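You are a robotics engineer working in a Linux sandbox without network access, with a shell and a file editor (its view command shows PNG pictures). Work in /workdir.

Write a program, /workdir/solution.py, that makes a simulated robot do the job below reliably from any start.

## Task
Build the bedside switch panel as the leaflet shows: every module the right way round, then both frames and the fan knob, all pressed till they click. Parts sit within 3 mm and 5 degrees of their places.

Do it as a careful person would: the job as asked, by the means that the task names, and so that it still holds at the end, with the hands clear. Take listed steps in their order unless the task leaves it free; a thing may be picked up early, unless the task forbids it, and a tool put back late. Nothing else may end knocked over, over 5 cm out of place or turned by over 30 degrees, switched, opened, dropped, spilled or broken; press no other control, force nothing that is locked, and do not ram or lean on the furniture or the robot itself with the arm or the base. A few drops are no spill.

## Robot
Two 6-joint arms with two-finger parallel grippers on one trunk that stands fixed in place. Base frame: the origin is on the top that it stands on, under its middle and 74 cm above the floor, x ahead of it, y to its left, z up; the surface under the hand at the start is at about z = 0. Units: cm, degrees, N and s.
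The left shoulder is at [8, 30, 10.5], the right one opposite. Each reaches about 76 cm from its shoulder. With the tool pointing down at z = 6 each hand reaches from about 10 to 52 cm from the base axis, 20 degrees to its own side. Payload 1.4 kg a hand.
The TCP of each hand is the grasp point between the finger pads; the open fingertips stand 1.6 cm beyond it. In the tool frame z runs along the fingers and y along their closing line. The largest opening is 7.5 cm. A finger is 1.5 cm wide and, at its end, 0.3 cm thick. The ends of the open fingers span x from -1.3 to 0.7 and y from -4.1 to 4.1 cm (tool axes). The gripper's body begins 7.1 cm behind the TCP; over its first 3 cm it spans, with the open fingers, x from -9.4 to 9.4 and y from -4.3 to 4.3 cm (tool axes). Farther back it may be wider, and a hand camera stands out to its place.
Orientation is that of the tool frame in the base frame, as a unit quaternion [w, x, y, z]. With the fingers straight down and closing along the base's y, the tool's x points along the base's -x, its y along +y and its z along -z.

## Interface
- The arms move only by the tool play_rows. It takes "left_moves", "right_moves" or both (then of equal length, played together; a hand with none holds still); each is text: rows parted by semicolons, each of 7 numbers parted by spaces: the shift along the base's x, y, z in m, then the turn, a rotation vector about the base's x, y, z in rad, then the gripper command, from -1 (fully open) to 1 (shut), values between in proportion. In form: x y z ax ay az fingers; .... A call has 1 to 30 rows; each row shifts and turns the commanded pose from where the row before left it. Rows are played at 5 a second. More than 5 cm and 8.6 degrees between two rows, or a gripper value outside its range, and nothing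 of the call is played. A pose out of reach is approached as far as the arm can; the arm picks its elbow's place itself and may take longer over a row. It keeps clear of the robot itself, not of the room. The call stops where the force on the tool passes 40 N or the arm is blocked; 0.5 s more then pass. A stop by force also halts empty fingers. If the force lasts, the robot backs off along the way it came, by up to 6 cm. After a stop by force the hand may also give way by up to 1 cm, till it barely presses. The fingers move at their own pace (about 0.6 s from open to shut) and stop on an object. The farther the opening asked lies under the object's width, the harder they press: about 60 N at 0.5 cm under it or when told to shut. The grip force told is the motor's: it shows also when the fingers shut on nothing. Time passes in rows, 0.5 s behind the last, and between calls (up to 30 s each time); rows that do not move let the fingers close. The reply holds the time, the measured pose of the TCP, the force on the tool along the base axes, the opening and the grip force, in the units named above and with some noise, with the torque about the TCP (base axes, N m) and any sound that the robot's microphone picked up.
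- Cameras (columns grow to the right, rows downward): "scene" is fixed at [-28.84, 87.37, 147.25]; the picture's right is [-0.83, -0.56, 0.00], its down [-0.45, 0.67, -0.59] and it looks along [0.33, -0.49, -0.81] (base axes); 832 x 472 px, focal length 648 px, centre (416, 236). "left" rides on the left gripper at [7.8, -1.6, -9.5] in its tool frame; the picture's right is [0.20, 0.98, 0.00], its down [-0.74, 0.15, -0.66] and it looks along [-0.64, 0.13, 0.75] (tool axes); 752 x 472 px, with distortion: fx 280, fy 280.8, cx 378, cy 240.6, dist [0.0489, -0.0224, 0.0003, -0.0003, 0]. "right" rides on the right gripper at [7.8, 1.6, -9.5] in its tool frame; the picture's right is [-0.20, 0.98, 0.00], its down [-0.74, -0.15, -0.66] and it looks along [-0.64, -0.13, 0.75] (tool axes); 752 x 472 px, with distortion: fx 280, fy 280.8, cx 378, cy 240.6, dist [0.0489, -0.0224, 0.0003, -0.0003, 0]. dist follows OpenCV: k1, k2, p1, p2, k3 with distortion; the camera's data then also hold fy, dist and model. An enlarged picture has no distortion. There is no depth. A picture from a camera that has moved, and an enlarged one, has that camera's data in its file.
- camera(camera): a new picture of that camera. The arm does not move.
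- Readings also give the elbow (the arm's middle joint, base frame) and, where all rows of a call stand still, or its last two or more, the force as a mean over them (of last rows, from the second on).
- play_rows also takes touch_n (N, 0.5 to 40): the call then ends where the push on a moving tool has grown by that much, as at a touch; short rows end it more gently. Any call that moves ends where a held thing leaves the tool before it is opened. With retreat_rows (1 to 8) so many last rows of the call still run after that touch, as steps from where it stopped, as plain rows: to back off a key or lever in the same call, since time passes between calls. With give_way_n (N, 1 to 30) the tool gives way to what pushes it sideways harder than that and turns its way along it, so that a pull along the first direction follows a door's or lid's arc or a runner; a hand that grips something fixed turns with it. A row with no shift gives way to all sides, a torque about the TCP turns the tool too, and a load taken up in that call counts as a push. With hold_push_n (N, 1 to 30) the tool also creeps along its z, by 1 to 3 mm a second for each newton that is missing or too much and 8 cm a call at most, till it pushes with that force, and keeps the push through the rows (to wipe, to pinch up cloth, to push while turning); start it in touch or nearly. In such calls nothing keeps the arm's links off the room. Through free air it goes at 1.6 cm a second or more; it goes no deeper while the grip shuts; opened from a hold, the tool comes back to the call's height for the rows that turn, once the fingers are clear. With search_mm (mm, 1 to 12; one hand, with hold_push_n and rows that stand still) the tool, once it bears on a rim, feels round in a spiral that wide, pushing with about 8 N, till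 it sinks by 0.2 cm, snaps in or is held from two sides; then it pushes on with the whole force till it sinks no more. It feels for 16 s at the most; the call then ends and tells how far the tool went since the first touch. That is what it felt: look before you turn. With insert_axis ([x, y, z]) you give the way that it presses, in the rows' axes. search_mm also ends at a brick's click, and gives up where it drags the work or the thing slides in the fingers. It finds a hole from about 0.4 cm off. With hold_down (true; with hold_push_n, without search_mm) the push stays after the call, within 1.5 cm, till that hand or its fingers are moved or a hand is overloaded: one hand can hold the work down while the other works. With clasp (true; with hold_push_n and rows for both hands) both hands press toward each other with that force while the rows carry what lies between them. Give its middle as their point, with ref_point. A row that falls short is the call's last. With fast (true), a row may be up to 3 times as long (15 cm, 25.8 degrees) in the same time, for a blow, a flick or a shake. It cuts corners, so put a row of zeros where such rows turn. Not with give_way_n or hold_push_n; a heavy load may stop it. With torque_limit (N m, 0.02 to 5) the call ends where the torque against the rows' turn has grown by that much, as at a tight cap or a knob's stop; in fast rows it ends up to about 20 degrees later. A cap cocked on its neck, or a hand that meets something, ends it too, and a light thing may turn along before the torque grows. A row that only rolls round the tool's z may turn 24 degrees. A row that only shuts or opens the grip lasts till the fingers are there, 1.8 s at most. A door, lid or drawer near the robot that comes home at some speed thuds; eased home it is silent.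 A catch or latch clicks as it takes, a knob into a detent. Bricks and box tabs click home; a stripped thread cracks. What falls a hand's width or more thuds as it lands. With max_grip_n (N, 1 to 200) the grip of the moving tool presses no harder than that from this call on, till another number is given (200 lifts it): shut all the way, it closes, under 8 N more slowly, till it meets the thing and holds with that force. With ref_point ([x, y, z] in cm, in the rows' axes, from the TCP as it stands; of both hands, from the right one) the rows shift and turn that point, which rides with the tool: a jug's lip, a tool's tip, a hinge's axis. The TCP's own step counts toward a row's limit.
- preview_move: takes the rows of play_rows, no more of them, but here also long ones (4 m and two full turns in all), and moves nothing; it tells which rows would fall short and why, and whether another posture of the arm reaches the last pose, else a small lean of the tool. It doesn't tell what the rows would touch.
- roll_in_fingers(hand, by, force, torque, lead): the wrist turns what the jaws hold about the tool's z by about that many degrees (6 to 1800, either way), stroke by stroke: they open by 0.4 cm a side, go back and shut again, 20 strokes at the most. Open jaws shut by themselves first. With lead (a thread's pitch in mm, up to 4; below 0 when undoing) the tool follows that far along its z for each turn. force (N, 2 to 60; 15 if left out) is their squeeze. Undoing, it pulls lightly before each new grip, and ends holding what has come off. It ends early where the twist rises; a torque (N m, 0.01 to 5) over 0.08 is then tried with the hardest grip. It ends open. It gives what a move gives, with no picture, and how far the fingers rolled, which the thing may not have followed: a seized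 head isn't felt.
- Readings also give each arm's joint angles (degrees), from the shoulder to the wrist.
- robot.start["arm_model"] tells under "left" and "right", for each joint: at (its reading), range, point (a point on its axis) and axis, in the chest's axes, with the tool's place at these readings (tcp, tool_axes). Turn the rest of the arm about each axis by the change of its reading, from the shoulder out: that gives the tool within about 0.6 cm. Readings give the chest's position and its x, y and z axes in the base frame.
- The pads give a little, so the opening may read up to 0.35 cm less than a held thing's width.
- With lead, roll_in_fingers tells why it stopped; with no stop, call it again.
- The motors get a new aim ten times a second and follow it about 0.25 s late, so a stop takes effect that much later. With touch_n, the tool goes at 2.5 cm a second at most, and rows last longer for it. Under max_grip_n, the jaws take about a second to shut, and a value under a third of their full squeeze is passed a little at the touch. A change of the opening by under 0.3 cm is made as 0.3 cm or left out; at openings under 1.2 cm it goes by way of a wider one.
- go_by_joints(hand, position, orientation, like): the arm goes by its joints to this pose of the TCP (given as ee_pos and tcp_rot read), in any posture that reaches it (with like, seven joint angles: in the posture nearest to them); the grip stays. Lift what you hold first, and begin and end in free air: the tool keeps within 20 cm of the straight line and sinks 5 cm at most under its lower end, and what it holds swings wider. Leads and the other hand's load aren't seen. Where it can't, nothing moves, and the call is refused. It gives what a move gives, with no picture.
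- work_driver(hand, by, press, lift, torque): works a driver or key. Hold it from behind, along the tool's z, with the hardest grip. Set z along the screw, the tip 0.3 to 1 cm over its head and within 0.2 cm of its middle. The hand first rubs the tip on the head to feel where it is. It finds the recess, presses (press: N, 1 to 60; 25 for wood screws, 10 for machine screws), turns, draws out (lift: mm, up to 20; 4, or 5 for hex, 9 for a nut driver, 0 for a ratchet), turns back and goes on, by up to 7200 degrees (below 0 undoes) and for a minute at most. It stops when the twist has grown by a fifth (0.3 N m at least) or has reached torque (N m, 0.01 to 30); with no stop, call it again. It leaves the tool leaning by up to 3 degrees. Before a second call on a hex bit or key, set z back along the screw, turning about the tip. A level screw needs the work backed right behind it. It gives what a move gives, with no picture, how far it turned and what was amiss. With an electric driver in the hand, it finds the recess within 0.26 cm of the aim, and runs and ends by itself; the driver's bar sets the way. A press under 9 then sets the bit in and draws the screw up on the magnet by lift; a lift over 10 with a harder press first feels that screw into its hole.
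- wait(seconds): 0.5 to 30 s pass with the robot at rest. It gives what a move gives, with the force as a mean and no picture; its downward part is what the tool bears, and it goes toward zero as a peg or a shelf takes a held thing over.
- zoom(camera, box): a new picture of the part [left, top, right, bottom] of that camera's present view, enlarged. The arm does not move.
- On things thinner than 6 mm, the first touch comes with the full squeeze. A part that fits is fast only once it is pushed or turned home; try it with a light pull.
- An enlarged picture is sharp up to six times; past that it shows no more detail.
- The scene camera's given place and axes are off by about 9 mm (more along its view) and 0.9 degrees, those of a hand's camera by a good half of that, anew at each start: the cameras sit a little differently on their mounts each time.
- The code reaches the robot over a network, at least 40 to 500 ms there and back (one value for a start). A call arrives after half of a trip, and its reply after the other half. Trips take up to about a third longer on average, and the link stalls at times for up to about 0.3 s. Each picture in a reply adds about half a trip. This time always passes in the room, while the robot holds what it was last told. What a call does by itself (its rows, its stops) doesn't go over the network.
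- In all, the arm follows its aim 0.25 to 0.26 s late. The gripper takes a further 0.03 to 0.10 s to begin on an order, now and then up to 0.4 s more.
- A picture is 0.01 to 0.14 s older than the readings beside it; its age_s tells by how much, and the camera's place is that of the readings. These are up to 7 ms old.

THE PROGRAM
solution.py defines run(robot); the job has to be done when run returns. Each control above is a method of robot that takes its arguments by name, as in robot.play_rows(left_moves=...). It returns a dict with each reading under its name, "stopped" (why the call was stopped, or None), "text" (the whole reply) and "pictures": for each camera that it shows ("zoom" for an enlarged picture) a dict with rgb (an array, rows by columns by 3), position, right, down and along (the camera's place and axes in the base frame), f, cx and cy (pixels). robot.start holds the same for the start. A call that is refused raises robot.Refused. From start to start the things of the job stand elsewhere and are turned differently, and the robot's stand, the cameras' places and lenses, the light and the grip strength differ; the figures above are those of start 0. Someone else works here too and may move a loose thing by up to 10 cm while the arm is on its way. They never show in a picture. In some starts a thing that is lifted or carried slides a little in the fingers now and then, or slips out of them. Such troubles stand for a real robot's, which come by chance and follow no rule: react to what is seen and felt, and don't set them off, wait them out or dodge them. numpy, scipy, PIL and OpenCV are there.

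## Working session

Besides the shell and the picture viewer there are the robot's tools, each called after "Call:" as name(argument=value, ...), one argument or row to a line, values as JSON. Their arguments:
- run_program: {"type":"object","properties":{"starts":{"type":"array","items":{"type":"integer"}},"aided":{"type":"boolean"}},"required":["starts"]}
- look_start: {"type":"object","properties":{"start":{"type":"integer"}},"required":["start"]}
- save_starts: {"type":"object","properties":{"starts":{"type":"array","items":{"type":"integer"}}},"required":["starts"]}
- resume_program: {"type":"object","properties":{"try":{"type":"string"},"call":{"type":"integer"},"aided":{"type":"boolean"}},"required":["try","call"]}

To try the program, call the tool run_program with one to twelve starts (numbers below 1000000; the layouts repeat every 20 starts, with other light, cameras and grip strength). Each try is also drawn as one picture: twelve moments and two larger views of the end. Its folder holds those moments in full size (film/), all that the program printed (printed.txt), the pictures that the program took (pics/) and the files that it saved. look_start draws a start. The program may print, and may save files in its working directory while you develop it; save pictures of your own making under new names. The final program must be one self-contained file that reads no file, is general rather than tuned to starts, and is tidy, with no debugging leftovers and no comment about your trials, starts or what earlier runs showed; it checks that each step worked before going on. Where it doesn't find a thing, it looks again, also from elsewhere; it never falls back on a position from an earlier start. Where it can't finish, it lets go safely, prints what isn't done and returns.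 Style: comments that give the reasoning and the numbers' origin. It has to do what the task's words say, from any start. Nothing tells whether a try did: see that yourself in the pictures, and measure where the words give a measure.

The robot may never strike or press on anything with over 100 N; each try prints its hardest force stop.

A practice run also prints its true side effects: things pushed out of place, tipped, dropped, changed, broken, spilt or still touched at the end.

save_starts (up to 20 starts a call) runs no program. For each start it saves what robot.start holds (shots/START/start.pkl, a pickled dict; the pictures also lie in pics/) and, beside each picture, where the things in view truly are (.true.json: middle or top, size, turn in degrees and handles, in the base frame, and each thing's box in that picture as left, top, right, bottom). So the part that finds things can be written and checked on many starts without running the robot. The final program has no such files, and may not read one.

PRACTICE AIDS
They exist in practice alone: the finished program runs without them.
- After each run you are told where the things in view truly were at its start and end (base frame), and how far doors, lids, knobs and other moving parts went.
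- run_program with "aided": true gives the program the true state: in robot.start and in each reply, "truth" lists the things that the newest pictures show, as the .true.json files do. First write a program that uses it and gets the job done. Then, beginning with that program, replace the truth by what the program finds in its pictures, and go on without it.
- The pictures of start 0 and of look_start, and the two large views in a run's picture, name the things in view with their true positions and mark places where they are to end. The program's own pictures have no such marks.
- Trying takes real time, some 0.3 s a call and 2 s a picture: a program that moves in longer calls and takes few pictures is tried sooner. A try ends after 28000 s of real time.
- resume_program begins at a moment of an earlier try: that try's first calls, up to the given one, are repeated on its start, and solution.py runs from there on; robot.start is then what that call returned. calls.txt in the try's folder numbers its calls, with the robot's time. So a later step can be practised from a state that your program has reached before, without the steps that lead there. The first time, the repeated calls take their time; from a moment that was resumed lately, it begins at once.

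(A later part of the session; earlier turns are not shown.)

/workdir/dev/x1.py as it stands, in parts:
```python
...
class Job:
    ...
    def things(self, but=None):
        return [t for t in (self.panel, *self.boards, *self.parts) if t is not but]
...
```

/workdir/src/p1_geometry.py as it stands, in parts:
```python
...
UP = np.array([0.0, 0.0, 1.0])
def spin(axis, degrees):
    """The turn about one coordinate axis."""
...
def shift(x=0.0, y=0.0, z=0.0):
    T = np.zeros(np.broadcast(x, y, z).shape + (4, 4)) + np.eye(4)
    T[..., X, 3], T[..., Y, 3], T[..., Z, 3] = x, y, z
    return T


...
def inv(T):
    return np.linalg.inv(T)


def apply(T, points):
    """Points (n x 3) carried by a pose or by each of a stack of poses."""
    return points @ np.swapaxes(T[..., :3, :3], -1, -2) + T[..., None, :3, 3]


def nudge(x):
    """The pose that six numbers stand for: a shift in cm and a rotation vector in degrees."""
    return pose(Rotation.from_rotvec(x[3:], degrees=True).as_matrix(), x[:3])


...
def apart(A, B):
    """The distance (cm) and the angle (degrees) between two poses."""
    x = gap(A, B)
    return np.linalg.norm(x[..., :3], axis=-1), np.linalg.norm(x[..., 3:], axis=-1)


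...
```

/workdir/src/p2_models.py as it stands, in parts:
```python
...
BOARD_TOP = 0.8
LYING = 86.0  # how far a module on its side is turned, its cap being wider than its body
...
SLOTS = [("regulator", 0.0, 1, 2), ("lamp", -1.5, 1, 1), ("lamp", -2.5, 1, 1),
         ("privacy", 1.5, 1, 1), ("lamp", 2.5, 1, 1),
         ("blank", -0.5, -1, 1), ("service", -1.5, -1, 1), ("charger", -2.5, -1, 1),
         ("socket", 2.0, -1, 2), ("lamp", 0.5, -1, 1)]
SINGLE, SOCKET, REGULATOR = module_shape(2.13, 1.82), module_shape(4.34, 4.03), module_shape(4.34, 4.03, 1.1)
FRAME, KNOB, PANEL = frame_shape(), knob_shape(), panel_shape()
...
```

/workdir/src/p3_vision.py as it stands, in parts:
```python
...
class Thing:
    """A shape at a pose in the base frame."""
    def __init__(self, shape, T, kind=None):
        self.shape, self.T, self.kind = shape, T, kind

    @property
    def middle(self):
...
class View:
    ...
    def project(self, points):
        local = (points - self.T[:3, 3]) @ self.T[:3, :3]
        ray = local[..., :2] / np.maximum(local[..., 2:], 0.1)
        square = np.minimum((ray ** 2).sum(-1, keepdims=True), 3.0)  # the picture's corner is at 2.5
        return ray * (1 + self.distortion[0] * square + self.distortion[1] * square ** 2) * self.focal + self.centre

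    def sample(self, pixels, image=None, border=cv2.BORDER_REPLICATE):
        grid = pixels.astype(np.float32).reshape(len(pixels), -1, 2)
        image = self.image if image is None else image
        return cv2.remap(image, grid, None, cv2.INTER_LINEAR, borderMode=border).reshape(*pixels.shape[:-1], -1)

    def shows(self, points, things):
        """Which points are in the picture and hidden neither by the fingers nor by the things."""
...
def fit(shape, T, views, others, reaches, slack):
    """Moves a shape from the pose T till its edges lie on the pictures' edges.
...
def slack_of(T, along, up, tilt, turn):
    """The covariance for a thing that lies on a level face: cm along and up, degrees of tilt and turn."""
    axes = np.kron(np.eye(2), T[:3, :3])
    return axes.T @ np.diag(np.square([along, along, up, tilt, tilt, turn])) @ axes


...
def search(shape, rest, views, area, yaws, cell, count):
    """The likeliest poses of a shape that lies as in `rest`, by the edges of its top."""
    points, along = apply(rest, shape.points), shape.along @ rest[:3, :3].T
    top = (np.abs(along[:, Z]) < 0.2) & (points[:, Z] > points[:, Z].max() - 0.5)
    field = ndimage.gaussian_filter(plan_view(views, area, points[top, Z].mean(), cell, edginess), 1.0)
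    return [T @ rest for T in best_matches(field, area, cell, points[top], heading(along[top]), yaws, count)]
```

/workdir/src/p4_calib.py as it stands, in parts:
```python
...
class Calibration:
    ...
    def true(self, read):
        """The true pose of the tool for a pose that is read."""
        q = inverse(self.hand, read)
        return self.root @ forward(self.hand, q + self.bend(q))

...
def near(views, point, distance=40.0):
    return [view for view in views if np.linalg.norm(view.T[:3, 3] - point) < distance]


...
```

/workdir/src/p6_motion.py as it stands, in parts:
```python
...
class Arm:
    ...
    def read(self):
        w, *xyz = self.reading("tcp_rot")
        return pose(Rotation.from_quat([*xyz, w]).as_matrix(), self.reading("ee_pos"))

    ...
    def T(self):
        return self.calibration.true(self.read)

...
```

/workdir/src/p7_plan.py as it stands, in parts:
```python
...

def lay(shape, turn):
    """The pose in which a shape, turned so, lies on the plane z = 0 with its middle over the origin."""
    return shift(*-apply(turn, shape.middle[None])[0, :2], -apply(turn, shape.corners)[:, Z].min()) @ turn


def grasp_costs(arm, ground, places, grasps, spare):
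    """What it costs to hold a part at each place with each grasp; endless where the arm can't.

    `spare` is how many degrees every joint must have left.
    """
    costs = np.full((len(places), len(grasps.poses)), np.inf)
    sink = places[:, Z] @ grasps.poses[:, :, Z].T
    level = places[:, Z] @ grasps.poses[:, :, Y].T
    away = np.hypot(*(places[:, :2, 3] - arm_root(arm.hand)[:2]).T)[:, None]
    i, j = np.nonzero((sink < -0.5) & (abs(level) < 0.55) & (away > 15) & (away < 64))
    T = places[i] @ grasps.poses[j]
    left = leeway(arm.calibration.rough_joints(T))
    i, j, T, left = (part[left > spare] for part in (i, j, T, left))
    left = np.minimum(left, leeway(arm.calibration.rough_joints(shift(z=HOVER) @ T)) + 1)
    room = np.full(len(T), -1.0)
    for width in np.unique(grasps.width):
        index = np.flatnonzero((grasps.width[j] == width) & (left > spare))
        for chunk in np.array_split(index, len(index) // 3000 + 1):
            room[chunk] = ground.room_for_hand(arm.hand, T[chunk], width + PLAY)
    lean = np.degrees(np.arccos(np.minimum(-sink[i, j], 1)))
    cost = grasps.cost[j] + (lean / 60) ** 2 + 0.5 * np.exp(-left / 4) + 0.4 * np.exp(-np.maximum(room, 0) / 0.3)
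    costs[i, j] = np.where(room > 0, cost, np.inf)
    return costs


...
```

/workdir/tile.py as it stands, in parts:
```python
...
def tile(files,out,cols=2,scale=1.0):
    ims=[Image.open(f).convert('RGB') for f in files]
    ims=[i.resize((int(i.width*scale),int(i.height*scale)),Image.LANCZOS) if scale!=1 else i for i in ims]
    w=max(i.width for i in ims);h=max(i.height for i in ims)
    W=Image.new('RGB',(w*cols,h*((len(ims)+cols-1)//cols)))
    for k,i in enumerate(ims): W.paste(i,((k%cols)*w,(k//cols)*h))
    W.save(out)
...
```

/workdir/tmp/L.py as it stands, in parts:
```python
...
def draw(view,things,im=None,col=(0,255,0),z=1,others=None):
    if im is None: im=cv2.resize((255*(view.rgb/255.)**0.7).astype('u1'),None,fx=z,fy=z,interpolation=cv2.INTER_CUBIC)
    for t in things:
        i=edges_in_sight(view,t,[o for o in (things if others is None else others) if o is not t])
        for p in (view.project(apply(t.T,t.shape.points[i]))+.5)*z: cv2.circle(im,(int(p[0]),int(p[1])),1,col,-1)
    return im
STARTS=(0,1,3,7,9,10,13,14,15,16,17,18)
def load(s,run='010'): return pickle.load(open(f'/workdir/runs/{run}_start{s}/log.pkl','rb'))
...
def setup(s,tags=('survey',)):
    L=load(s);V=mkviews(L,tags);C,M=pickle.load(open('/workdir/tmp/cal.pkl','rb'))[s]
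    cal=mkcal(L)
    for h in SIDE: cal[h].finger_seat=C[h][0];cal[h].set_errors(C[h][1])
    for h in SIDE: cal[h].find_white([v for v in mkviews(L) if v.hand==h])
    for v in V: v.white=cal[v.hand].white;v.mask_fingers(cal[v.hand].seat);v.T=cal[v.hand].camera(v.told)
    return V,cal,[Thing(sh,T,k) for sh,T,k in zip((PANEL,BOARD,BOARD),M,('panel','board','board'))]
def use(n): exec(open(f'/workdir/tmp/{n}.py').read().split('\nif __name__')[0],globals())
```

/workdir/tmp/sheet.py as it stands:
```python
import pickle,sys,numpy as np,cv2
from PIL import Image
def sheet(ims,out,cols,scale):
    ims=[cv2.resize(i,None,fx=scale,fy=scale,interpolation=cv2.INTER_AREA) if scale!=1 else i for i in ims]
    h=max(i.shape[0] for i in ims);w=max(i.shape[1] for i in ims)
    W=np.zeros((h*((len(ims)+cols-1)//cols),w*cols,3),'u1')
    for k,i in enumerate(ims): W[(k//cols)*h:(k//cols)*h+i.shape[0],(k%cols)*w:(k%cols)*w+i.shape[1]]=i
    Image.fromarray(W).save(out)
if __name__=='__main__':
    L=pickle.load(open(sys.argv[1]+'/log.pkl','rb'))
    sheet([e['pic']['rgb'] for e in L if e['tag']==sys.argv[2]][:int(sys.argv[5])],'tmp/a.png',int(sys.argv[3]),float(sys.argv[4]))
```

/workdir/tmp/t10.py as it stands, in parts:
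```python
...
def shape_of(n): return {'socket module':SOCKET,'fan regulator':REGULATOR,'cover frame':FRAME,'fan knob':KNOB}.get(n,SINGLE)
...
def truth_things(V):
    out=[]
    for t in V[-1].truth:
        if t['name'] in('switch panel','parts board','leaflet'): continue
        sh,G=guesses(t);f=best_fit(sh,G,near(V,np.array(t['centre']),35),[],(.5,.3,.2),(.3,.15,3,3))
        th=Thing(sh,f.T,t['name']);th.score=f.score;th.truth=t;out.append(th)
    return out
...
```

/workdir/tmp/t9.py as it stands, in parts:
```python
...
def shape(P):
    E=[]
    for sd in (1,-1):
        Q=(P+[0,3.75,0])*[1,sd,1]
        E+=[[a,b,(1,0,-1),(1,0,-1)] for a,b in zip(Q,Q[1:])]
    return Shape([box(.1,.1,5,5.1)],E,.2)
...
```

View /workdir/tmp/a.png

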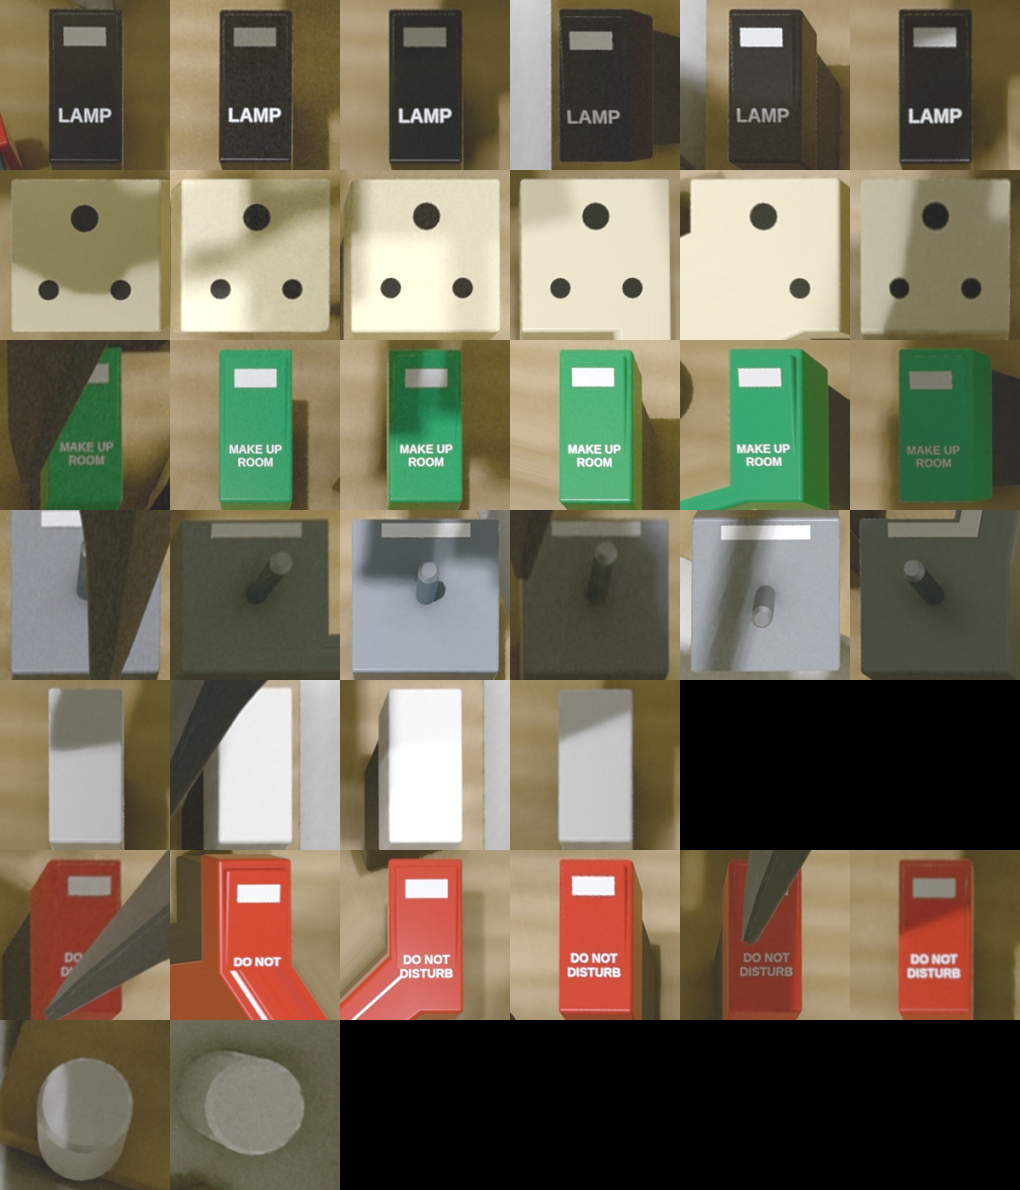

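```bash
cd /workdir && export OMP_NUM_THREADS=1 && cat > tmp/t16.py <<'EOF'
exec(open('/workdir/tmp/L.py').read());use('t10')
ims=[];TR={}
for s in STARTS:
    V,cal,M=setup(s,('survey','close'));P=truth_things([v for v in V if v.tag=='survey'])
    TR[s]=[(p.kind,p.T,p.score,p.truth) for p in P]
    for p in P:
        if 'charger' not in p.kind: continue
        def q(v):
            e=apply(inv(p.T),v.T[None,:3,3])[0];return v.focal[0]*e[2]/np.linalg.norm(e)**2*v.shows(apply(p.T,np.array([[0,2,0.],[0,-2,0]])),[o for o in P+M if o is not p]).all()
        v=max(V,key=q);f=fit(p.shape,p.T,[v],[],(.4,.25,.15),slack_of(p.T,.2,.05,1,2))
        g=np.mgrid[2.5:-2.5:-.025,-2.5:2.5:.025];pts=np.stack([g[1],g[0],0*g[0]],-1)
        im=v.sample(v.project(apply(f.T,pts.reshape(-1,3)).reshape(200,200,3)))/v.white
        ims.append((np.clip(im,0,1.2)**.7/1.2**.7*255).astype('u1'));print(s,p.truth['tilt'],round(q(v),1),v.tag)
sheet(ims,'tmp/a.png',6,.85);pickle.dump(TR,open('tmp/truth.pkl','wb'))
EOF
python3 tmp/t16.py
```

```text
0 75 7.6 close
1 86 -0.0 survey
3 86 13.7 close
7 86 4.2 survey
9 86 13.8 close
10 86 4.2 survey
14 86 -0.0 survey
15 0 10.2 survey
16 86 0.4 survey
17 86 16.2 close
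18 86 6.4 close
```

View /workdir/tmp/a.png

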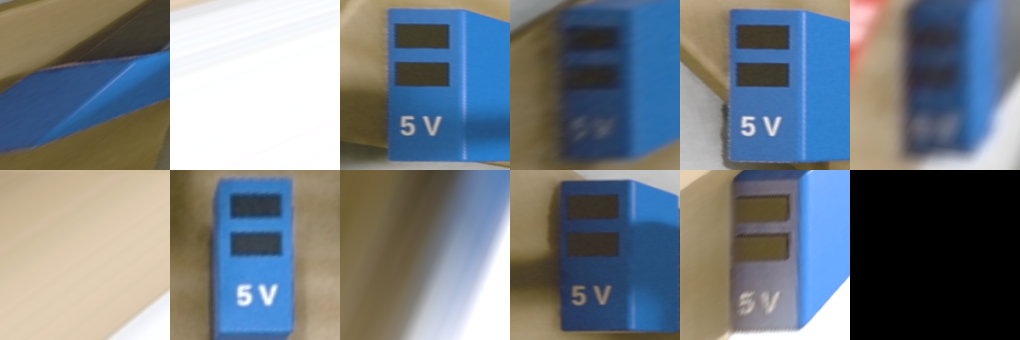

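```bash
cd /workdir && export OMP_NUM_THREADS=1 && cat > tmp/t17.py <<'EOF'
exec(open('/workdir/tmp/L.py').read());use('t10')
def face_points(b,step=.4):
    out=[]
    for k,side in itertools.product(range(3),(0,1)):
        ax=[np.linspace(lo+.25,hi-.25,max(2,round((hi-lo)/step)-1)) for lo,hi in b.T];ax[k]=[b[side,k]]
        g=np.stack(np.meshgrid(*ax),-1).reshape(-1,3);out.append(np.c_[g,np.tile((2*side-1)*np.eye(3)[k],(len(g),1))])
    return np.concatenate(out)
def colours(th,views,others,k):
    fp=face_points(th.shape.boxes[k]);out=[]
    for v in views:
        e=apply(inv(th.T),v.T[None,:3,3])-fp[:,:3];ok=(e*fp[:,3:]).sum(1)>.35*np.linalg.norm(e,axis=1)
        if not ok.any(): continue
        pts=apply(th.T,fp[ok,:3]);pts=pts[v.shows(pts,[th,*others])]
        if len(pts): out.append(np.log(v.sample(v.project(pts))/v.white))
    return np.concatenate(out) if out else np.zeros((0,3))
if __name__=='__main__':
  TR=pickle.load(open('tmp/truth.pkl','rb'));R={}
  for s in STARTS:
    V,cal,M=setup(s);P=[Thing(shape_of(k),T,k) for k,T,sc,t in TR[s] if sc>.3]
    for p in P:
        for k in (0,1):
            if k and p.shape in(FRAME,KNOB): continue
            c=colours(p,near(V,p.middle,38),[o for o in P+M if o is not p],k)
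            if len(c)<10: continue
            f=np.c_[c.mean(1),c[:,0]-c[:,2],c[:,1]-(c[:,0]+c[:,2])/2]
            R.setdefault('body' if k else p.kind,[]).append(np.r_[np.median(f,0),np.percentile(f[:,0],85),np.median(abs(f-np.median(f,0)),0)])
    for b in M:
        c=colours(b,near(V,b.middle,38),[o for o in P+M if o is not b],0);f=np.c_[c.mean(1),c[:,0]-c[:,2],c[:,1]-(c[:,0]+c[:,2])/2]
        R.setdefault(b.kind,[]).append(np.r_[np.median(f,0),np.percentile(f[:,0],85),np.median(abs(f-np.median(f,0)),0)])
  for k,r in R.items():
    r=np.array(r);print('%-15s'%k,len(r),'med',np.median(r,0),'min',r.min(0)[:4],'max',r.max(0)[:4])
EOF
python3 tmp/t17.py
```

```text
lamp switch     45 med [-1.95  0.22  0.07 -1.48  0.15  0.13  0.04] min [-2.36 -0.18  0.01 -2.21] max [-1.42  0.62  0.2  -0.29]
body            113 med [-1.91  0.23  0.07 -1.19  0.13  0.07  0.03] min [-2.46 -0.32 -0.02 -2.36] max [-0.53  0.9   0.27 -0.41]
fan regulator   12 med [-0.49 -0.09  0.   -0.41  0.07  0.02  0.01] min [-1.48 -0.17 -0.01 -0.81] max [-0.43  0.2   0.1  -0.36]
privacy switch  11 med [-1.25  1.57 -0.43 -1.02  0.27  0.19  0.09] min [-1.44  1.17 -0.7  -1.19] max [-0.94  1.78 -0.32 -0.07]
service switch  12 med [-1.42 -0.41  0.94 -0.82  0.19  0.27  0.12] min [-1.79 -0.84  0.85 -1.67] max [-0.92 -0.02  1.03 -0.1 ]
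blank module    12 med [-0.17  0.   -0.    0.19  0.28  0.04  0.01] min [-0.85 -0.02 -0.    0.01] max [-0.01  0.39  0.06  0.33]
socket module   11 med [-0.08  0.23  0.07  0.06  0.14  0.02  0.01] min [-0.28  0.21  0.06  0.  ] max [0.1  0.27 0.08 0.14]
cover frame     24 med [-2.04  0.49  0.1  -1.82  0.12  0.2   0.04] min [-2.35  0.06  0.05 -2.11] max [-1.79  0.78  0.19 -1.33]
fan knob        11 med [-0.02 -0.01  0.    0.16  0.2   0.02  0.01] min [-0.61 -0.03 -0.01  0.04] max [0.13 0.12 0.02 0.18]
panel           12 med [-0.89  0.19  0.01 -0.37  0.51  0.1   0.03] min [-1.26  0.12 -0.   -0.41] max [-0.65  0.24  0.03 -0.31]
board           24 med [-0.64  0.54  0.1  -0.39  0.24  0.12  0.04] min [-1.29  0.44  0.07 -0.5 ] max [-0.41  0.73  0.16 -0.2 ]
charger module  10 med [-0.8  -1.25  0.02 -0.52  0.26  0.3   0.09] min [-1.68 -1.57 -0.02 -1.03] max [-0.57 -1.01  0.16 -0.1 ]
```

```bash
cd /workdir && python3 - <<'EOF'
import json,glob,numpy as np
for s in range(20):
    T={}
    for f in glob.glob(f'shots/{s}/pics/*.true.json'):
        for t in json.load(open(f))['things']: T[(t['name'],tuple(t['centre']))]=t
    T=list(T.values());B=[t for t in T if t['name']=='parts board'];o=[]
    for t in T:
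        if t['name'] in('parts board','switch panel','leaflet'): continue
        lo=t['foot_top_z'][0]
        if t['tilt'] not in(0,86) or lo<.5:
            b=min(B,key=lambda b:abs(b['centre'][1]-t['centre'][1]));d=np.subtract(t['centre'],b['centre'])
            o.append('%s t%d y%d z%.1f (%.1f,%.1f)'%(t['name'][:5],t['tilt'],t['yaw'],t['centre'][2],d[0],d[1]))
    print(s,len(T),[b['yaw'] for b in B],' | '.join(o))
EOF
```

```text
0 16 [-90.0, -90.0] charg t75 y98 z1.7 (-10.4,11.5)
1 16 [-91.0, -91.0] lamp  t89 y166 z1.7 (-13.9,-9.2) | fan k t22 y-74 z1.3 (-14.0,6.5)
2 16 [-90.0, -90.0] 
3 16 [-90.0, -90.0] lamp  t84 y-171 z1.6 (-14.0,-6.5) | fan k t31 y-153 z1.4 (-13.7,10.4)
4 16 [-89.0, -90.0] 
5 16 [-90.0, -90.0] 
6 16 [-92.0, -90.0] 
7 16 [-86.0, -90.0] fan k t29 y42 z1.5 (-12.3,10.9)
8 16 [-90.0, -90.0] 
9 16 [-88.0, -95.0] lamp  t106 y-168 z1.5 (-14.3,-5.9)
10 16 [-91.0, -90.0] 
11 16 [-90.0, -94.0] 
12 16 [-91.0, -90.0] fan k t23 y-121 z1.4 (-13.8,9.5)
13 15 [-89.0, -90.0] 
14 16 [-90.0, -93.0] 
15 16 [-89.0, -90.0] 
16 16 [-90.0, -98.0] fan k t0 y64 z0.9 (-13.9,14.1)
17 16 [-83.0, -92.0] blank t64 y-78 z1.5 (4.9,-11.5)
18 16 [-85.0, -93.0] 
19 16 [-89.0, -90.0] 
```

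```bash
cd /workdir && export OMP_NUM_THREADS=1 && cat > src/p5_parts.py <<'EOF'


# ---------------------------------------------------------------- finding the parts

class Kind:
    """A kind of part: its shape, the colour of its cap and the marks on its face.

    A colour is three logarithms against the table's white: brightness, red over blue, and green
    over these two. A mark is x, y, width, length, and how much lighter it is than the face.
    """

    def __init__(self, shape, colour, marks=(), turns=(0, 180)):
        self.shape, self.colour, self.marks, self.turns = shape, np.array(colour), marks, turns


# Colours and marks are measured in close pictures of the parts.
SWITCH_MARKS = [(0, 1.43, 1.25, 0.56, 1.0), (0, -0.9, 1.5, 0.55, 0.3)]
QUARTERS = (0, 90, 180, 270)
KINDS = {
    "lamp": Kind(SINGLE, (-1.9, 0.1, 0.05), SWITCH_MARKS),
    "privacy": Kind(SINGLE, (-1.1, 1.6, -0.45), SWITCH_MARKS),
    "service": Kind(SINGLE, (-1.0, -0.65, 0.9), SWITCH_MARKS),
    "charger": Kind(SINGLE, (-0.7, -1.35, 0.05), [(0, 1.44, 1.55, 0.7, -1.0), (0, 0.32, 1.55, 0.7, -1.0),
                                                  (0, -1.2, 1.2, 0.55, 0.4)]),
    "blank": Kind(SINGLE, (0.0, 0.0, 0.0)),
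    "socket": Kind(SOCKET, (-0.08, 0.23, 0.07), [(0, 1.12, 0.7, 0.7, -1.0), (-1.06, -1.0, 0.53, 0.53, -1.0),
                                                 (1.06, -1.0, 0.53, 0.53, -1.0)], QUARTERS),
    "regulator": Kind(REGULATOR, (-0.5, -0.1, 0.0), [(0, 1.9, 2.65, 0.42, 1.0)], QUARTERS),
    "frame": Kind(FRAME, (-2.0, 0.3, 0.08)),
    "knob": Kind(KNOB, (0.0, 0.0, 0.0), turns=range(0, 360, 15)),
}
BODY_COLOUR = np.array([-0.7, -0.1, 0.0])


def lay(shape, turn):
    """The pose in which a shape, turned so, lies on the plane z = 0 with its middle over the origin."""
    return shift(*-apply(turn, shape.middle[None])[0, :2], -apply(turn, shape.corners)[:, Z].min()) @ turn


def colour_on_top(thing, corners, views, others):
    """The colour of the face of one of a thing's boxes that looks up, or None if no view shows it."""
    axis = np.abs(thing.T[Z, :3]).argmax()
    ranges = [np.linspace(low + 0.25, high - 0.25, 5) for low, high in corners.T]
    ranges[axis] = corners[int(thing.T[Z, axis] > 0), axis]
    points = apply(thing.T, np.stack(np.meshgrid(*ranges), -1).reshape(-1, 3))
    samples = np.concatenate([(view.sample(view.project(points)) / view.white)[view.shows(points, [thing, *others])]
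                              for view in views])
    if len(samples) < 8:
        return None
    red, green, blue = np.log(samples).T
    return np.median([(red + green + blue) / 3, red - blue, green - (red + blue) / 2], axis=1)


def colour_misfit(seen, colour):
    """How far a colour is from the expected one, in units of its spread.

    A face in shadow is lit by the boards alone: up to a unit darker, and yellower with that.
    """
    if seen is None:
        return 0.0
    shade = np.clip(colour[0] - seen[0], 0, 1.0)
    spread = np.array([0.3, 0.1, 0.05]) + np.abs(colour) * [0.05, 0.2, 0.15] + 0.08 * (colour[0] < -1.5)
    return np.linalg.norm([*(seen - colour - shade * np.array([-1, 0.3, 0.08])) / spread, shade])


def read_mark(part, views, others):
    """Turns a part's pose so that its mark points along y, and notes whether that is sure."""
    kind = KINDS[part.kind]
    if not kind.marks:
        part.sure = True
        return
    half = part.shape.boxes[0, 1, :2] - 0.1
    face = np.stack([*np.meshgrid(*(np.linspace(-h, h, int(h / 0.05)) for h in half)), np.zeros((half[::-1] / 0.05).astype(int))], -1)
    evidence = np.zeros(len(kind.turns))
    for view in views:
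        eye = apply(inv(part.T), view.T[None, :3, 3])[0]
        detail = view.focal[0] * eye[Z] / (eye @ eye)  # pixels per cm on the face, where it is foreshortened most
        points = apply(part.T, face.reshape(-1, 3))
        shown = view.shows(points, [part, *others]).reshape(face.shape[:2]).astype(float)
        if detail < 3 or shown.mean() < 0.6:
            continue

        def local(values):
            """Without what changes slowly, as shadows do."""
            around = ndimage.gaussian_filter(values * shown, 5) / (ndimage.gaussian_filter(shown, 5) + 1e-6)
            return (values - around) * shown

        seen = local(np.log(view.sample(view.project(points))).mean(-1).reshape(shown.shape))
        for k, turn in enumerate(kind.turns):
            x, y, _ = np.moveaxis(apply(spin(Z, -turn), face), -1, 0)
            marks = local(sum(light * ((abs(x - mx) < width / 2) & (abs(y - my) < length / 2))
                              for mx, my, width, length, light in kind.marks))
            evidence[k] += min(1, detail / 10) * (seen * marks).sum() / (np.linalg.norm(seen) * np.linalg.norm(marks) + 1e-6)
    second, best = np.argsort(evidence)[-2:]
    lead = evidence[best] - evidence[second]
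    read_mark.lead = lead
    if lead > (0.3 if part.sure else 0.05):
        part.T, part.sure = part.T @ spin(Z, kind.turns[best]), lead > 0.3


def floor_at(points, bases):
    """The height of the table, or of the board or panel on it, under each point."""
    height = np.zeros(len(points))
    for base in bases:
        inside = (np.abs(apply(inv(base.T), points)[:, :2]) < base.shape.boxes[0, 1, :2]).all(1)
        height = np.maximum(height, inside * base.T[Z, 3])
    return height


def refit(shape, T, views, others, bases, reaches, along, turn):
    """Fits a loose part that lies about at T: flat on its floor, or else leaning over that floor's edge."""
    points = apply(T, shape.points)
    floors = floor_at(points, bases)
    found = fit(shape, T, views, others, reaches, slack_of(T, along, 0.1, 0.4, turn))
    if np.ptp(floors) > 0:
        middle = points.mean(0)
        base = max(bases, key=lambda base: floor_at(points, [base]).mean())
        out = apply(inv(base.T), middle[None])[0, :2] / base.shape.boxes[0, 1, :2]
        axis = np.abs(out).argmax()
        edge = np.cross(UP, base.T[:3, axis] * np.sign(out[axis]))
        # A part of 2 to 3 cm on a step of 0.8 cm leans by up to some 35 degrees.
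        for lean in (0, 10, 20, 30):
            leaning = shift(*middle) @ nudge(np.r_[0, 0, 0, lean * edge]) @ shift(*-middle) @ T
            points = apply(leaning, shape.points)
            leaning = shift(z=(floor_at(points, bases) - points[:, Z]).max()) @ leaning
            other = fit(shape, leaning, views, others, (reaches[0], *reaches), slack_of(leaning, along + 0.2, 0.3, 6, turn + 3))
            if other.score > found.score + 0.03:
                found = other
    return found


def overlap(a, b):
    """Whether two things would lie in each other."""
    def within(inner, outer):
        points = apply(inv(outer.T) @ inner.T, 0.8 * inner.shape.points + 0.2 * inner.shape.middle)
        if inner.shape is FRAME:
            points = apply(inv(outer.T) @ inner.T, inner.shape.points)
        return ((points > outer.shape.boxes[:, :1]) & (points < outer.shape.boxes[:, 1:])).all(-1).any()

    distance = np.linalg.norm(a.middle - b.middle)
    return distance < a.shape.radius + b.shape.radius and (distance < 1.5 or within(a, b) or within(b, a))


def find_parts(views, area, wanted, known, bases):
    """Finds as many as it can of the wanted kinds of part (a list) in an area, clear of the known things."""
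    options = []
    upright, lying = np.eye(4), spin(Y, LYING)
    for shape, turn, span, floors, count in ((FRAME, upright, 180, (1.55,), 4), (SOCKET, upright, 90, (0, BOARD_TOP), 6),
                                             (SINGLE, upright, 180, (0, BOARD_TOP), 14), (SINGLE, lying, 360, (0, BOARD_TOP), 24),
                                             (KNOB, upright, 1, (0, BOARD_TOP), 8)):
        names = [name for name in set(wanted) if np.array_equal(KINDS[name].shape.boxes[0], shape.boxes[0])]
        for floor in floors if names else ():
            rest = shift(z=floor) @ lay(shape, turn)
            step = 12 / shape.radius
            for T in search(shape, rest, views, area, np.arange(0, span, step), 0.15, 8 * count):
                thing = Thing(shape, T)
                if shape is not FRAME and not (floor_at(apply(T, shape.corners), bases) == floor).any():
                    continue
                if any(overlap(thing, other) for other in known):
                    continue
                options.append((thing, names))
    return options
EOF
python3 - <<'EOF'
s=open('/workdir/src/p7_plan.py').read()
a=s.index('def lay(shape');b=s.index('def grasp_costs')
open('/workdir/src/p7_plan.py','w').write(s[:a]+s[b:])
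s=open('/workdir/src/p3_vision.py').read()
s=s.replace("""        self.shape, self.T, self.kind = shape, T, kind
""","""        self.shape, self.T, self.kind = shape, T, kind
        self.sure = False  # of which way its mark points
""")
open('/workdir/src/p3_vision.py','w').write(s)
EOF
cat > tmp/t18.py <<'EOF'
exec(open('/workdir/tmp/L.py').read());use('t10');use('t11')
TR=pickle.load(open('tmp/truth.pkl','rb'));R={}
area=((3,-50),(52,50))
for s in STARTS:
    V,cal,M=setup(s);P=[Thing(shape_of(k),T,KIND[k]) for k,T,sc,t in TR[s]];o=[];t0=time.time();C={}
    for p,(k,T,sc,t) in zip(P,TR[s]):
        oth=[o for o in P+M if o is not p];nv=near(V,p.middle,38)
        T0=p.T.copy();read_mark(p,nv,oth)
        if KINDS[p.kind].marks: o.append('%s%s%.1f%s'%(p.kind[:2],'_' if t['tilt']>45 else '^',read_mark.lead,'' if apart(T0,p.T)[1]<1 else '!!'))
        if sc>.3:
            c=colour_on_top(p,p.shape.boxes[0],nv,oth)
            if c is not None: R.setdefault(p.kind,[]).append(np.r_[c,colour_misfit(c,KINDS[p.kind].colour)])
            if p.shape is SINGLE and t['tilt']>45:
                c=colour_on_top(p,p.shape.boxes[1],nv,oth)
                if c is not None: R.setdefault('body',[]).append(np.r_[c,colour_misfit(c,BODY_COLOUR)])
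    print(s,' '.join(o))
for k,r in R.items():
    r=np.array(r);print('%-10s'%k,len(r),'med',np.median(r,0),'min',r.min(0),'max',r.max(0))
EOF
python3 tmp/t18.py
```

```text
0 la_0.0 la_0.0 re^2.4 pr_0.0 la^4.2 ch_0.4!! se_0.4 la_0.0 so^2.6
1 la_0.3 la^2.9 re^1.2 pr_0.6 la_0.0 ch_0.0 se^2.5 la_0.9 so^2.7
3 la_0.0 la^3.3 re^1.3 pr_0.3 la_0.0 ch_0.0 se_0.4 la_0.0 so^2.5
7 la^1.9 la_0.8 re^0.5 pr_0.4 la_0.3 ch_0.9 se_0.0 la_1.8 so^2.6
9 la_0.0 la_0.0 re^2.7 pr^1.3 la_0.0 ch_0.0 se_0.3 la^3.9 so^1.4
10 la_0.0 la^3.7 re^0.9 pr^2.5 la_0.1 ch_0.1!! se_1.0 la_0.0 so^0.8
13 la^1.3 la^1.8 re^0.9 pr_0.0 la_0.1 se^0.5 la_0.7 so^1.3
14 la_0.2 la^2.0 re^2.2 pr^1.9 la_0.0 ch_0.0 se^2.3 la_1.2 so^2.5
15 la_0.4 la_0.1 re^1.2 pr_0.0 la_0.6 ch^2.1 se_0.0 la_0.0 so^1.0
16 la^1.6 la^1.8 re^1.9 pr^1.8 la^3.8 ch_0.0 se_0.0 la^3.9 so^2.6
17 la^1.6 la^2.7 re^2.5 pr_0.0 ch_0.8 se_0.1 la_0.0 so^2.6
18 la_0.0 la_0.0 re^2.2 pr_0.4 la^3.1 ch_0.0 se^2.7 la_0.6 so^2.3
lamp       45 med [-1.91  0.15  0.05  0.82] min [-2.35 -0.36 -0.    0.13] max [-1.26  0.51  0.19  2.55]
body       59 med [-1.01 -0.08  0.01  0.94] min [-2.04 -0.32 -0.02  0.24] max [-0.47  0.32  0.18  4.44]
regulator  12 med [-0.47 -0.09  0.    0.32] min [-1.39 -0.19 -0.01  0.14] max [-0.4   0.17  0.09  3.12]
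privacy    11 med [-1.11  1.68 -0.48  0.58] min [-1.41  0.88 -0.73  0.21] max [-0.81  1.82 -0.35  2.67]
service    12 med [-1.   -0.69  0.98  0.86] min [-1.7  -0.86  0.81  0.22] max [-0.9  -0.4   1.06  1.86]
blank      12 med [ 0.07 -0.02 -0.    0.4 ] min [-0.34 -0.04 -0.01  0.17] max [ 0.15 -0.01  0.    1.33]
socket     11 med [-0.04  0.22  0.07  0.22] min [-0.26  0.21  0.06  0.03] max [0.1  0.26 0.08 0.66]
frame      24 med [-2.08  0.37  0.09  0.63] min [-2.34 -0.17  0.03  0.13] max [-1.8   0.61  0.19  2.21]
knob       11 med [ 0.04 -0.02 -0.    0.36] min [-0.14 -0.03 -0.01  0.17] max [ 0.13 -0.01  0.    0.56]
charger    10 med [-0.67 -1.38  0.07  0.8 ] min [-1.08 -1.88  0.01  0.18] max [-0.46 -1.19  0.3   4.19]
```

```bash
cd /workdir && export OMP_NUM_THREADS=1 && python3 - <<'EOF'
s=open('/workdir/src/p5_parts.py').read()
s=s[:s.index('def find_parts')]
s=s.replace("shade = np.clip(colour[0] - seen[0], 0, 1.0)","shade = np.clip(colour[0] - seen[0], 0, 1.2)").replace("BODY_COLOUR = np.array([-0.7, -0.1, 0.0])","BODY_COLOUR = np.array([-0.85, -0.13, 0.0])")
s+='''def colour_misfits(thing, names, views, others):
    """How badly a thing's colours go with each of the named kinds."""
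    cap, body = thing.shape.boxes[0], thing.shape.boxes[1]
    module = thing.shape not in (FRAME, KNOB)
    grey = colour_misfit(colour_on_top(thing, body, views, others), BODY_COLOUR) if module and thing.T[Z, Z] < 0.7 else 0.0
    seen = colour_on_top(thing, cap, views, others)
    return np.hypot([3.0 if seen is None else colour_misfit(seen, KINDS[name].colour) for name in names], grey)


def agreement(thing, views, others):
    """How well a thing's edges show, each view being allowed the millimetre that it may be off."""
    slack = np.diag(np.square([0.1] * 3 + [0.5] * 3))
    fits = [fit(thing.shape, thing.T, [view], others, (0.25,), slack) for view in views]
    return sum(found.score * found.count for found in fits) / (sum(found.count for found in fits) + 20)


def find_parts(views, area, wanted, known, bases):
    """Finds as many as it can of the wanted kinds of part (a list) in an area, clear of the known things."""
    options = []
    upright, lying = np.eye(4), spin(Y, LYING)
    for shape, turn, span, floors in ((FRAME, upright, 180, (1.55,)), (SOCKET, upright, 90, (0, BOARD_TOP)),
                                      (SINGLE, upright, 180, (0, BOARD_TOP)), (SINGLE, lying, 360, (0, BOARD_TOP)),
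                                      (KNOB, upright, 1, (0, BOARD_TOP))):
        names = [name for name in set(wanted) if np.array_equal(KINDS[name].shape.boxes[0], shape.boxes[0])]
        for floor in floors if names else ():
            rest, left = shift(z=floor) @ lay(shape, turn), 6 + 3 * sum(map(wanted.count, names))
            for T in search(shape, rest, views, area, np.arange(0, span, 15 / shape.radius), 0.15, 150):
                thing = Thing(shape, T)
                close = near(views, thing.middle, 36)
                under = floor_at(apply(T, shape.corners), bases)
                if (not close or shape is not FRAME and floor not in under or any(overlap(thing, other) for other in known)
                        or colour_misfits(thing, names, close, known).min() > 7):
                    continue
                thing.T = refit(shape, T, close, known, bases, (0.5, 0.3, 0.2), 0.3, 4).T
                score = agreement(thing, close, known)
                options += [(score - 0.04 * misfit, Thing(KINDS[name].shape, thing.T, name), score, misfit)
                            for name, misfit in zip(names, colour_misfits(thing, names, close, known))]
                left -= 1
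                if not left:
                    break
    return sorted(options, key=lambda option: -option[0])
'''
open('/workdir/src/p5_parts.py','w').write(s)
EOF
cat > tmp/t19.py <<'EOF'
exec(open('/workdir/tmp/L.py').read());use('t10');use('t11')
TR=pickle.load(open('tmp/truth.pkl','rb'))
area=((3,-50),(52,50));WANT=[k for k,*_ in SLOTS]+['frame','frame','knob']
for s in map(int,sys.argv[1:]):
    V,cal,M=setup(s);t0=time.time();P=[Thing(shape_of(k),T,KIND[k]) for k,T,sc,t in TR[s]]
    opts=find_parts(V,area,WANT,M,M);got=[];o=[];left=list(WANT);extra=0
    for m,th,sc,mis in opts:
        if any(overlap(th,g) for g in got): continue
        tr=min(TR[s],key=lambda t:np.linalg.norm(th.middle-t[3]['centre']));d=np.linalg.norm(th.middle-tr[3]['centre'])
        tilt=np.degrees(np.arccos(th.T[2,2]));ok=d<.5 and KIND[tr[0]]==th.kind and abs(tilt-tr[3]['tilt'])<8
        if th.kind in left: left.remove(th.kind);got.append(th);o.append('%s%.2f/%.0f%s'%(th.kind[:2],m,mis,'' if ok else '!!(%.1f t%d/%d @%d,%d)'%(d,tilt,tr[3]['tilt'],*th.middle[:2])))
        elif extra<2: extra+=1;o.append('[%s%.2f]'%(th.kind[:2],m))
    print(s,'%.0fs'%(time.time()-t0),' '.join(o),left,flush=True)
EOF
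(python3 tmp/t19.py 0 1 3 7 9 10 > tmp/o1.txt 2>&1 &  python3 tmp/t19.py 13 14 15 16 17 18 > tmp/o2.txt 2>&1; wait); cat tmp/o1.txt tmp/o2.txt
```

```text
0 10s so0.76/0 bl0.70/1 la0.69/0 kn0.63/0 re0.62/0 la0.58/0 fr0.58/1 pr0.57/1 la0.57/1 se0.54/0 la0.53/1 ch0.52/4 fr0.48/1 [re0.23] [so0.23] []
1 9s bl0.73/1 so0.72/0 pr0.70/1 ch0.67/1 se0.66/1 re0.62/0 la0.62/1 fr0.59/0 la0.59/1 la0.58/1 la0.58/1 kn0.55/0 fr0.50/0 [bl0.23] [la0.22] []
3 9s so0.71/0 la0.66/0 pr0.63/0 ch0.63/2 la0.62/1 bl0.62/1 la0.59/0 re0.59/1 fr0.57/0 fr0.53/0 se0.52/2 kn0.52/0 la0.44/2 [la0.20] [re0.19] []
7 9s so0.74/0 bl0.68/0 pr0.66/2 re0.64/2 la0.59/2 la0.59/2 fr0.59/2 la0.58/3 fr0.55/2 la0.53/1 ch0.53/5 kn0.51/0 se0.47/4 [bl0.24] [bl0.22] []
9 9s so0.72/1 la0.71/1 kn0.69/0 ch0.69/1 se0.65/1 la0.62/1 la0.60/0 pr0.60/1 la0.57/0 re0.57/0 fr0.57/0 fr0.55/0 bl0.50/1 [re0.21] [kn0.20] []
10 8s bl0.71/0 la0.67/0 ch0.67/1 so0.67/0!!(3.0 t0/0 @34,13) pr0.63/1 la0.62/1 la0.58/1 fr0.58/0 se0.55/2 kn0.53/0 fr0.53/0 re0.49/1 la0.46/1 [bl0.18] [bl0.18] []
13 10s se0.67/1 so0.64/0 la0.62/2 la0.61/1 la0.60/2 fr0.58/1 la0.56/1!!(0.5 t85/86 @18,10) re0.56/1 bl0.54/0 fr0.48/1 [bl0.38] [so0.37] ch0.35/0!!(8.1 t0/0 @16,25) kn0.29/2!!(13.1 t0/0 @43,-21) pr0.20/6!!(24.0 t1/86 @43,-8) []
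14 10s ch0.71/0 re0.70/0 kn0.69/0 pr0.69/0 la0.68/1 se0.68/0 la0.65/1 la0.64/1 la0.63/1 bl0.58/0 so0.58/0 fr0.58/0 fr0.55/1 [re0.30] [so0.29] []
15 9s so0.64/0 la0.57/3 fr0.55/2 se0.54/4 kn0.52/0 ch0.51/2!!(0.5 t0/0 @20,20) la0.50/2!!(1.1 t0/0 @28,-39) la0.49/3 bl0.49/3 re0.46/1!!(15.5 t0/0 @50,-24) fr0.43/3 la0.43/5 [la0.40] [ch0.38] pr0.37/3 []
16 8s so0.67/0 ch0.66/1 se0.65/1 la0.60/1 la0.59/1 la0.57/1 la0.57/1 bl0.56/1 pr0.55/2 re0.54/0 fr0.50/1 fr0.48/1 kn0.35/1 [kn0.18] [re0.18] []
17 9s ch0.64/2 kn0.63/0 la0.58/1 la0.58/0 se0.58/1 so0.57/0 la0.57/0 pr0.52/1 la0.51/2!!(10.7 t64/86 @22,15) re0.50/0 fr0.49/1 fr0.47/1 [la0.24] [la0.22] bl0.19/1!!(0.5 t0/64 @40,13) []
18 8s ch0.68/2 bl0.68/1 pr0.67/1 la0.66/2 re0.66/0 kn0.64/1 la0.61/1 la0.61/1 la0.58/1 so0.57/0 se0.56/2 fr0.55/1 fr0.51/0 [re0.20] [bl0.18] []
```

```bash
cd /workdir && export OMP_NUM_THREADS=1 && cat > tmp/t20.py <<'EOF'
exec(open('/workdir/tmp/L.py').read());use('t10');use('t11')
TR=pickle.load(open('tmp/truth.pkl','rb'));ims=[]
for s,idx in ((13,(1,8,2,9)),(15,(0,7,8,12)),(17,(0,2,4,5))):
    V,cal,M=setup(s);P=[Thing(shape_of(k),T,KIND[k]) for k,T,sc,t in TR[s]]
    for i in idx: ims.append(draw(V[i],P+M)[:330,60:700])
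    a={ (t['name'],tuple(t['centre'])) for t in V[0].truth};b={(t['name'],tuple(t['centre'])) for t in V[-1].truth}
    print(s,[t[3]['centre'] for t in TR[s] if t[3]['centre'][0]<16]);print(sorted(a-b));print(sorted(b-a))
sheet(ims,'tmp/a.png',3,.8)
EOF
python3 tmp/t20.py
```

```text
13 [[15.4, 17.1, 1.8], [13.1, -23.8, 1.7]]
[]
[('lamp switch', (24.8, 25.1, 2.5))]
15 []
[]
[]
17 []
[]
[]
```

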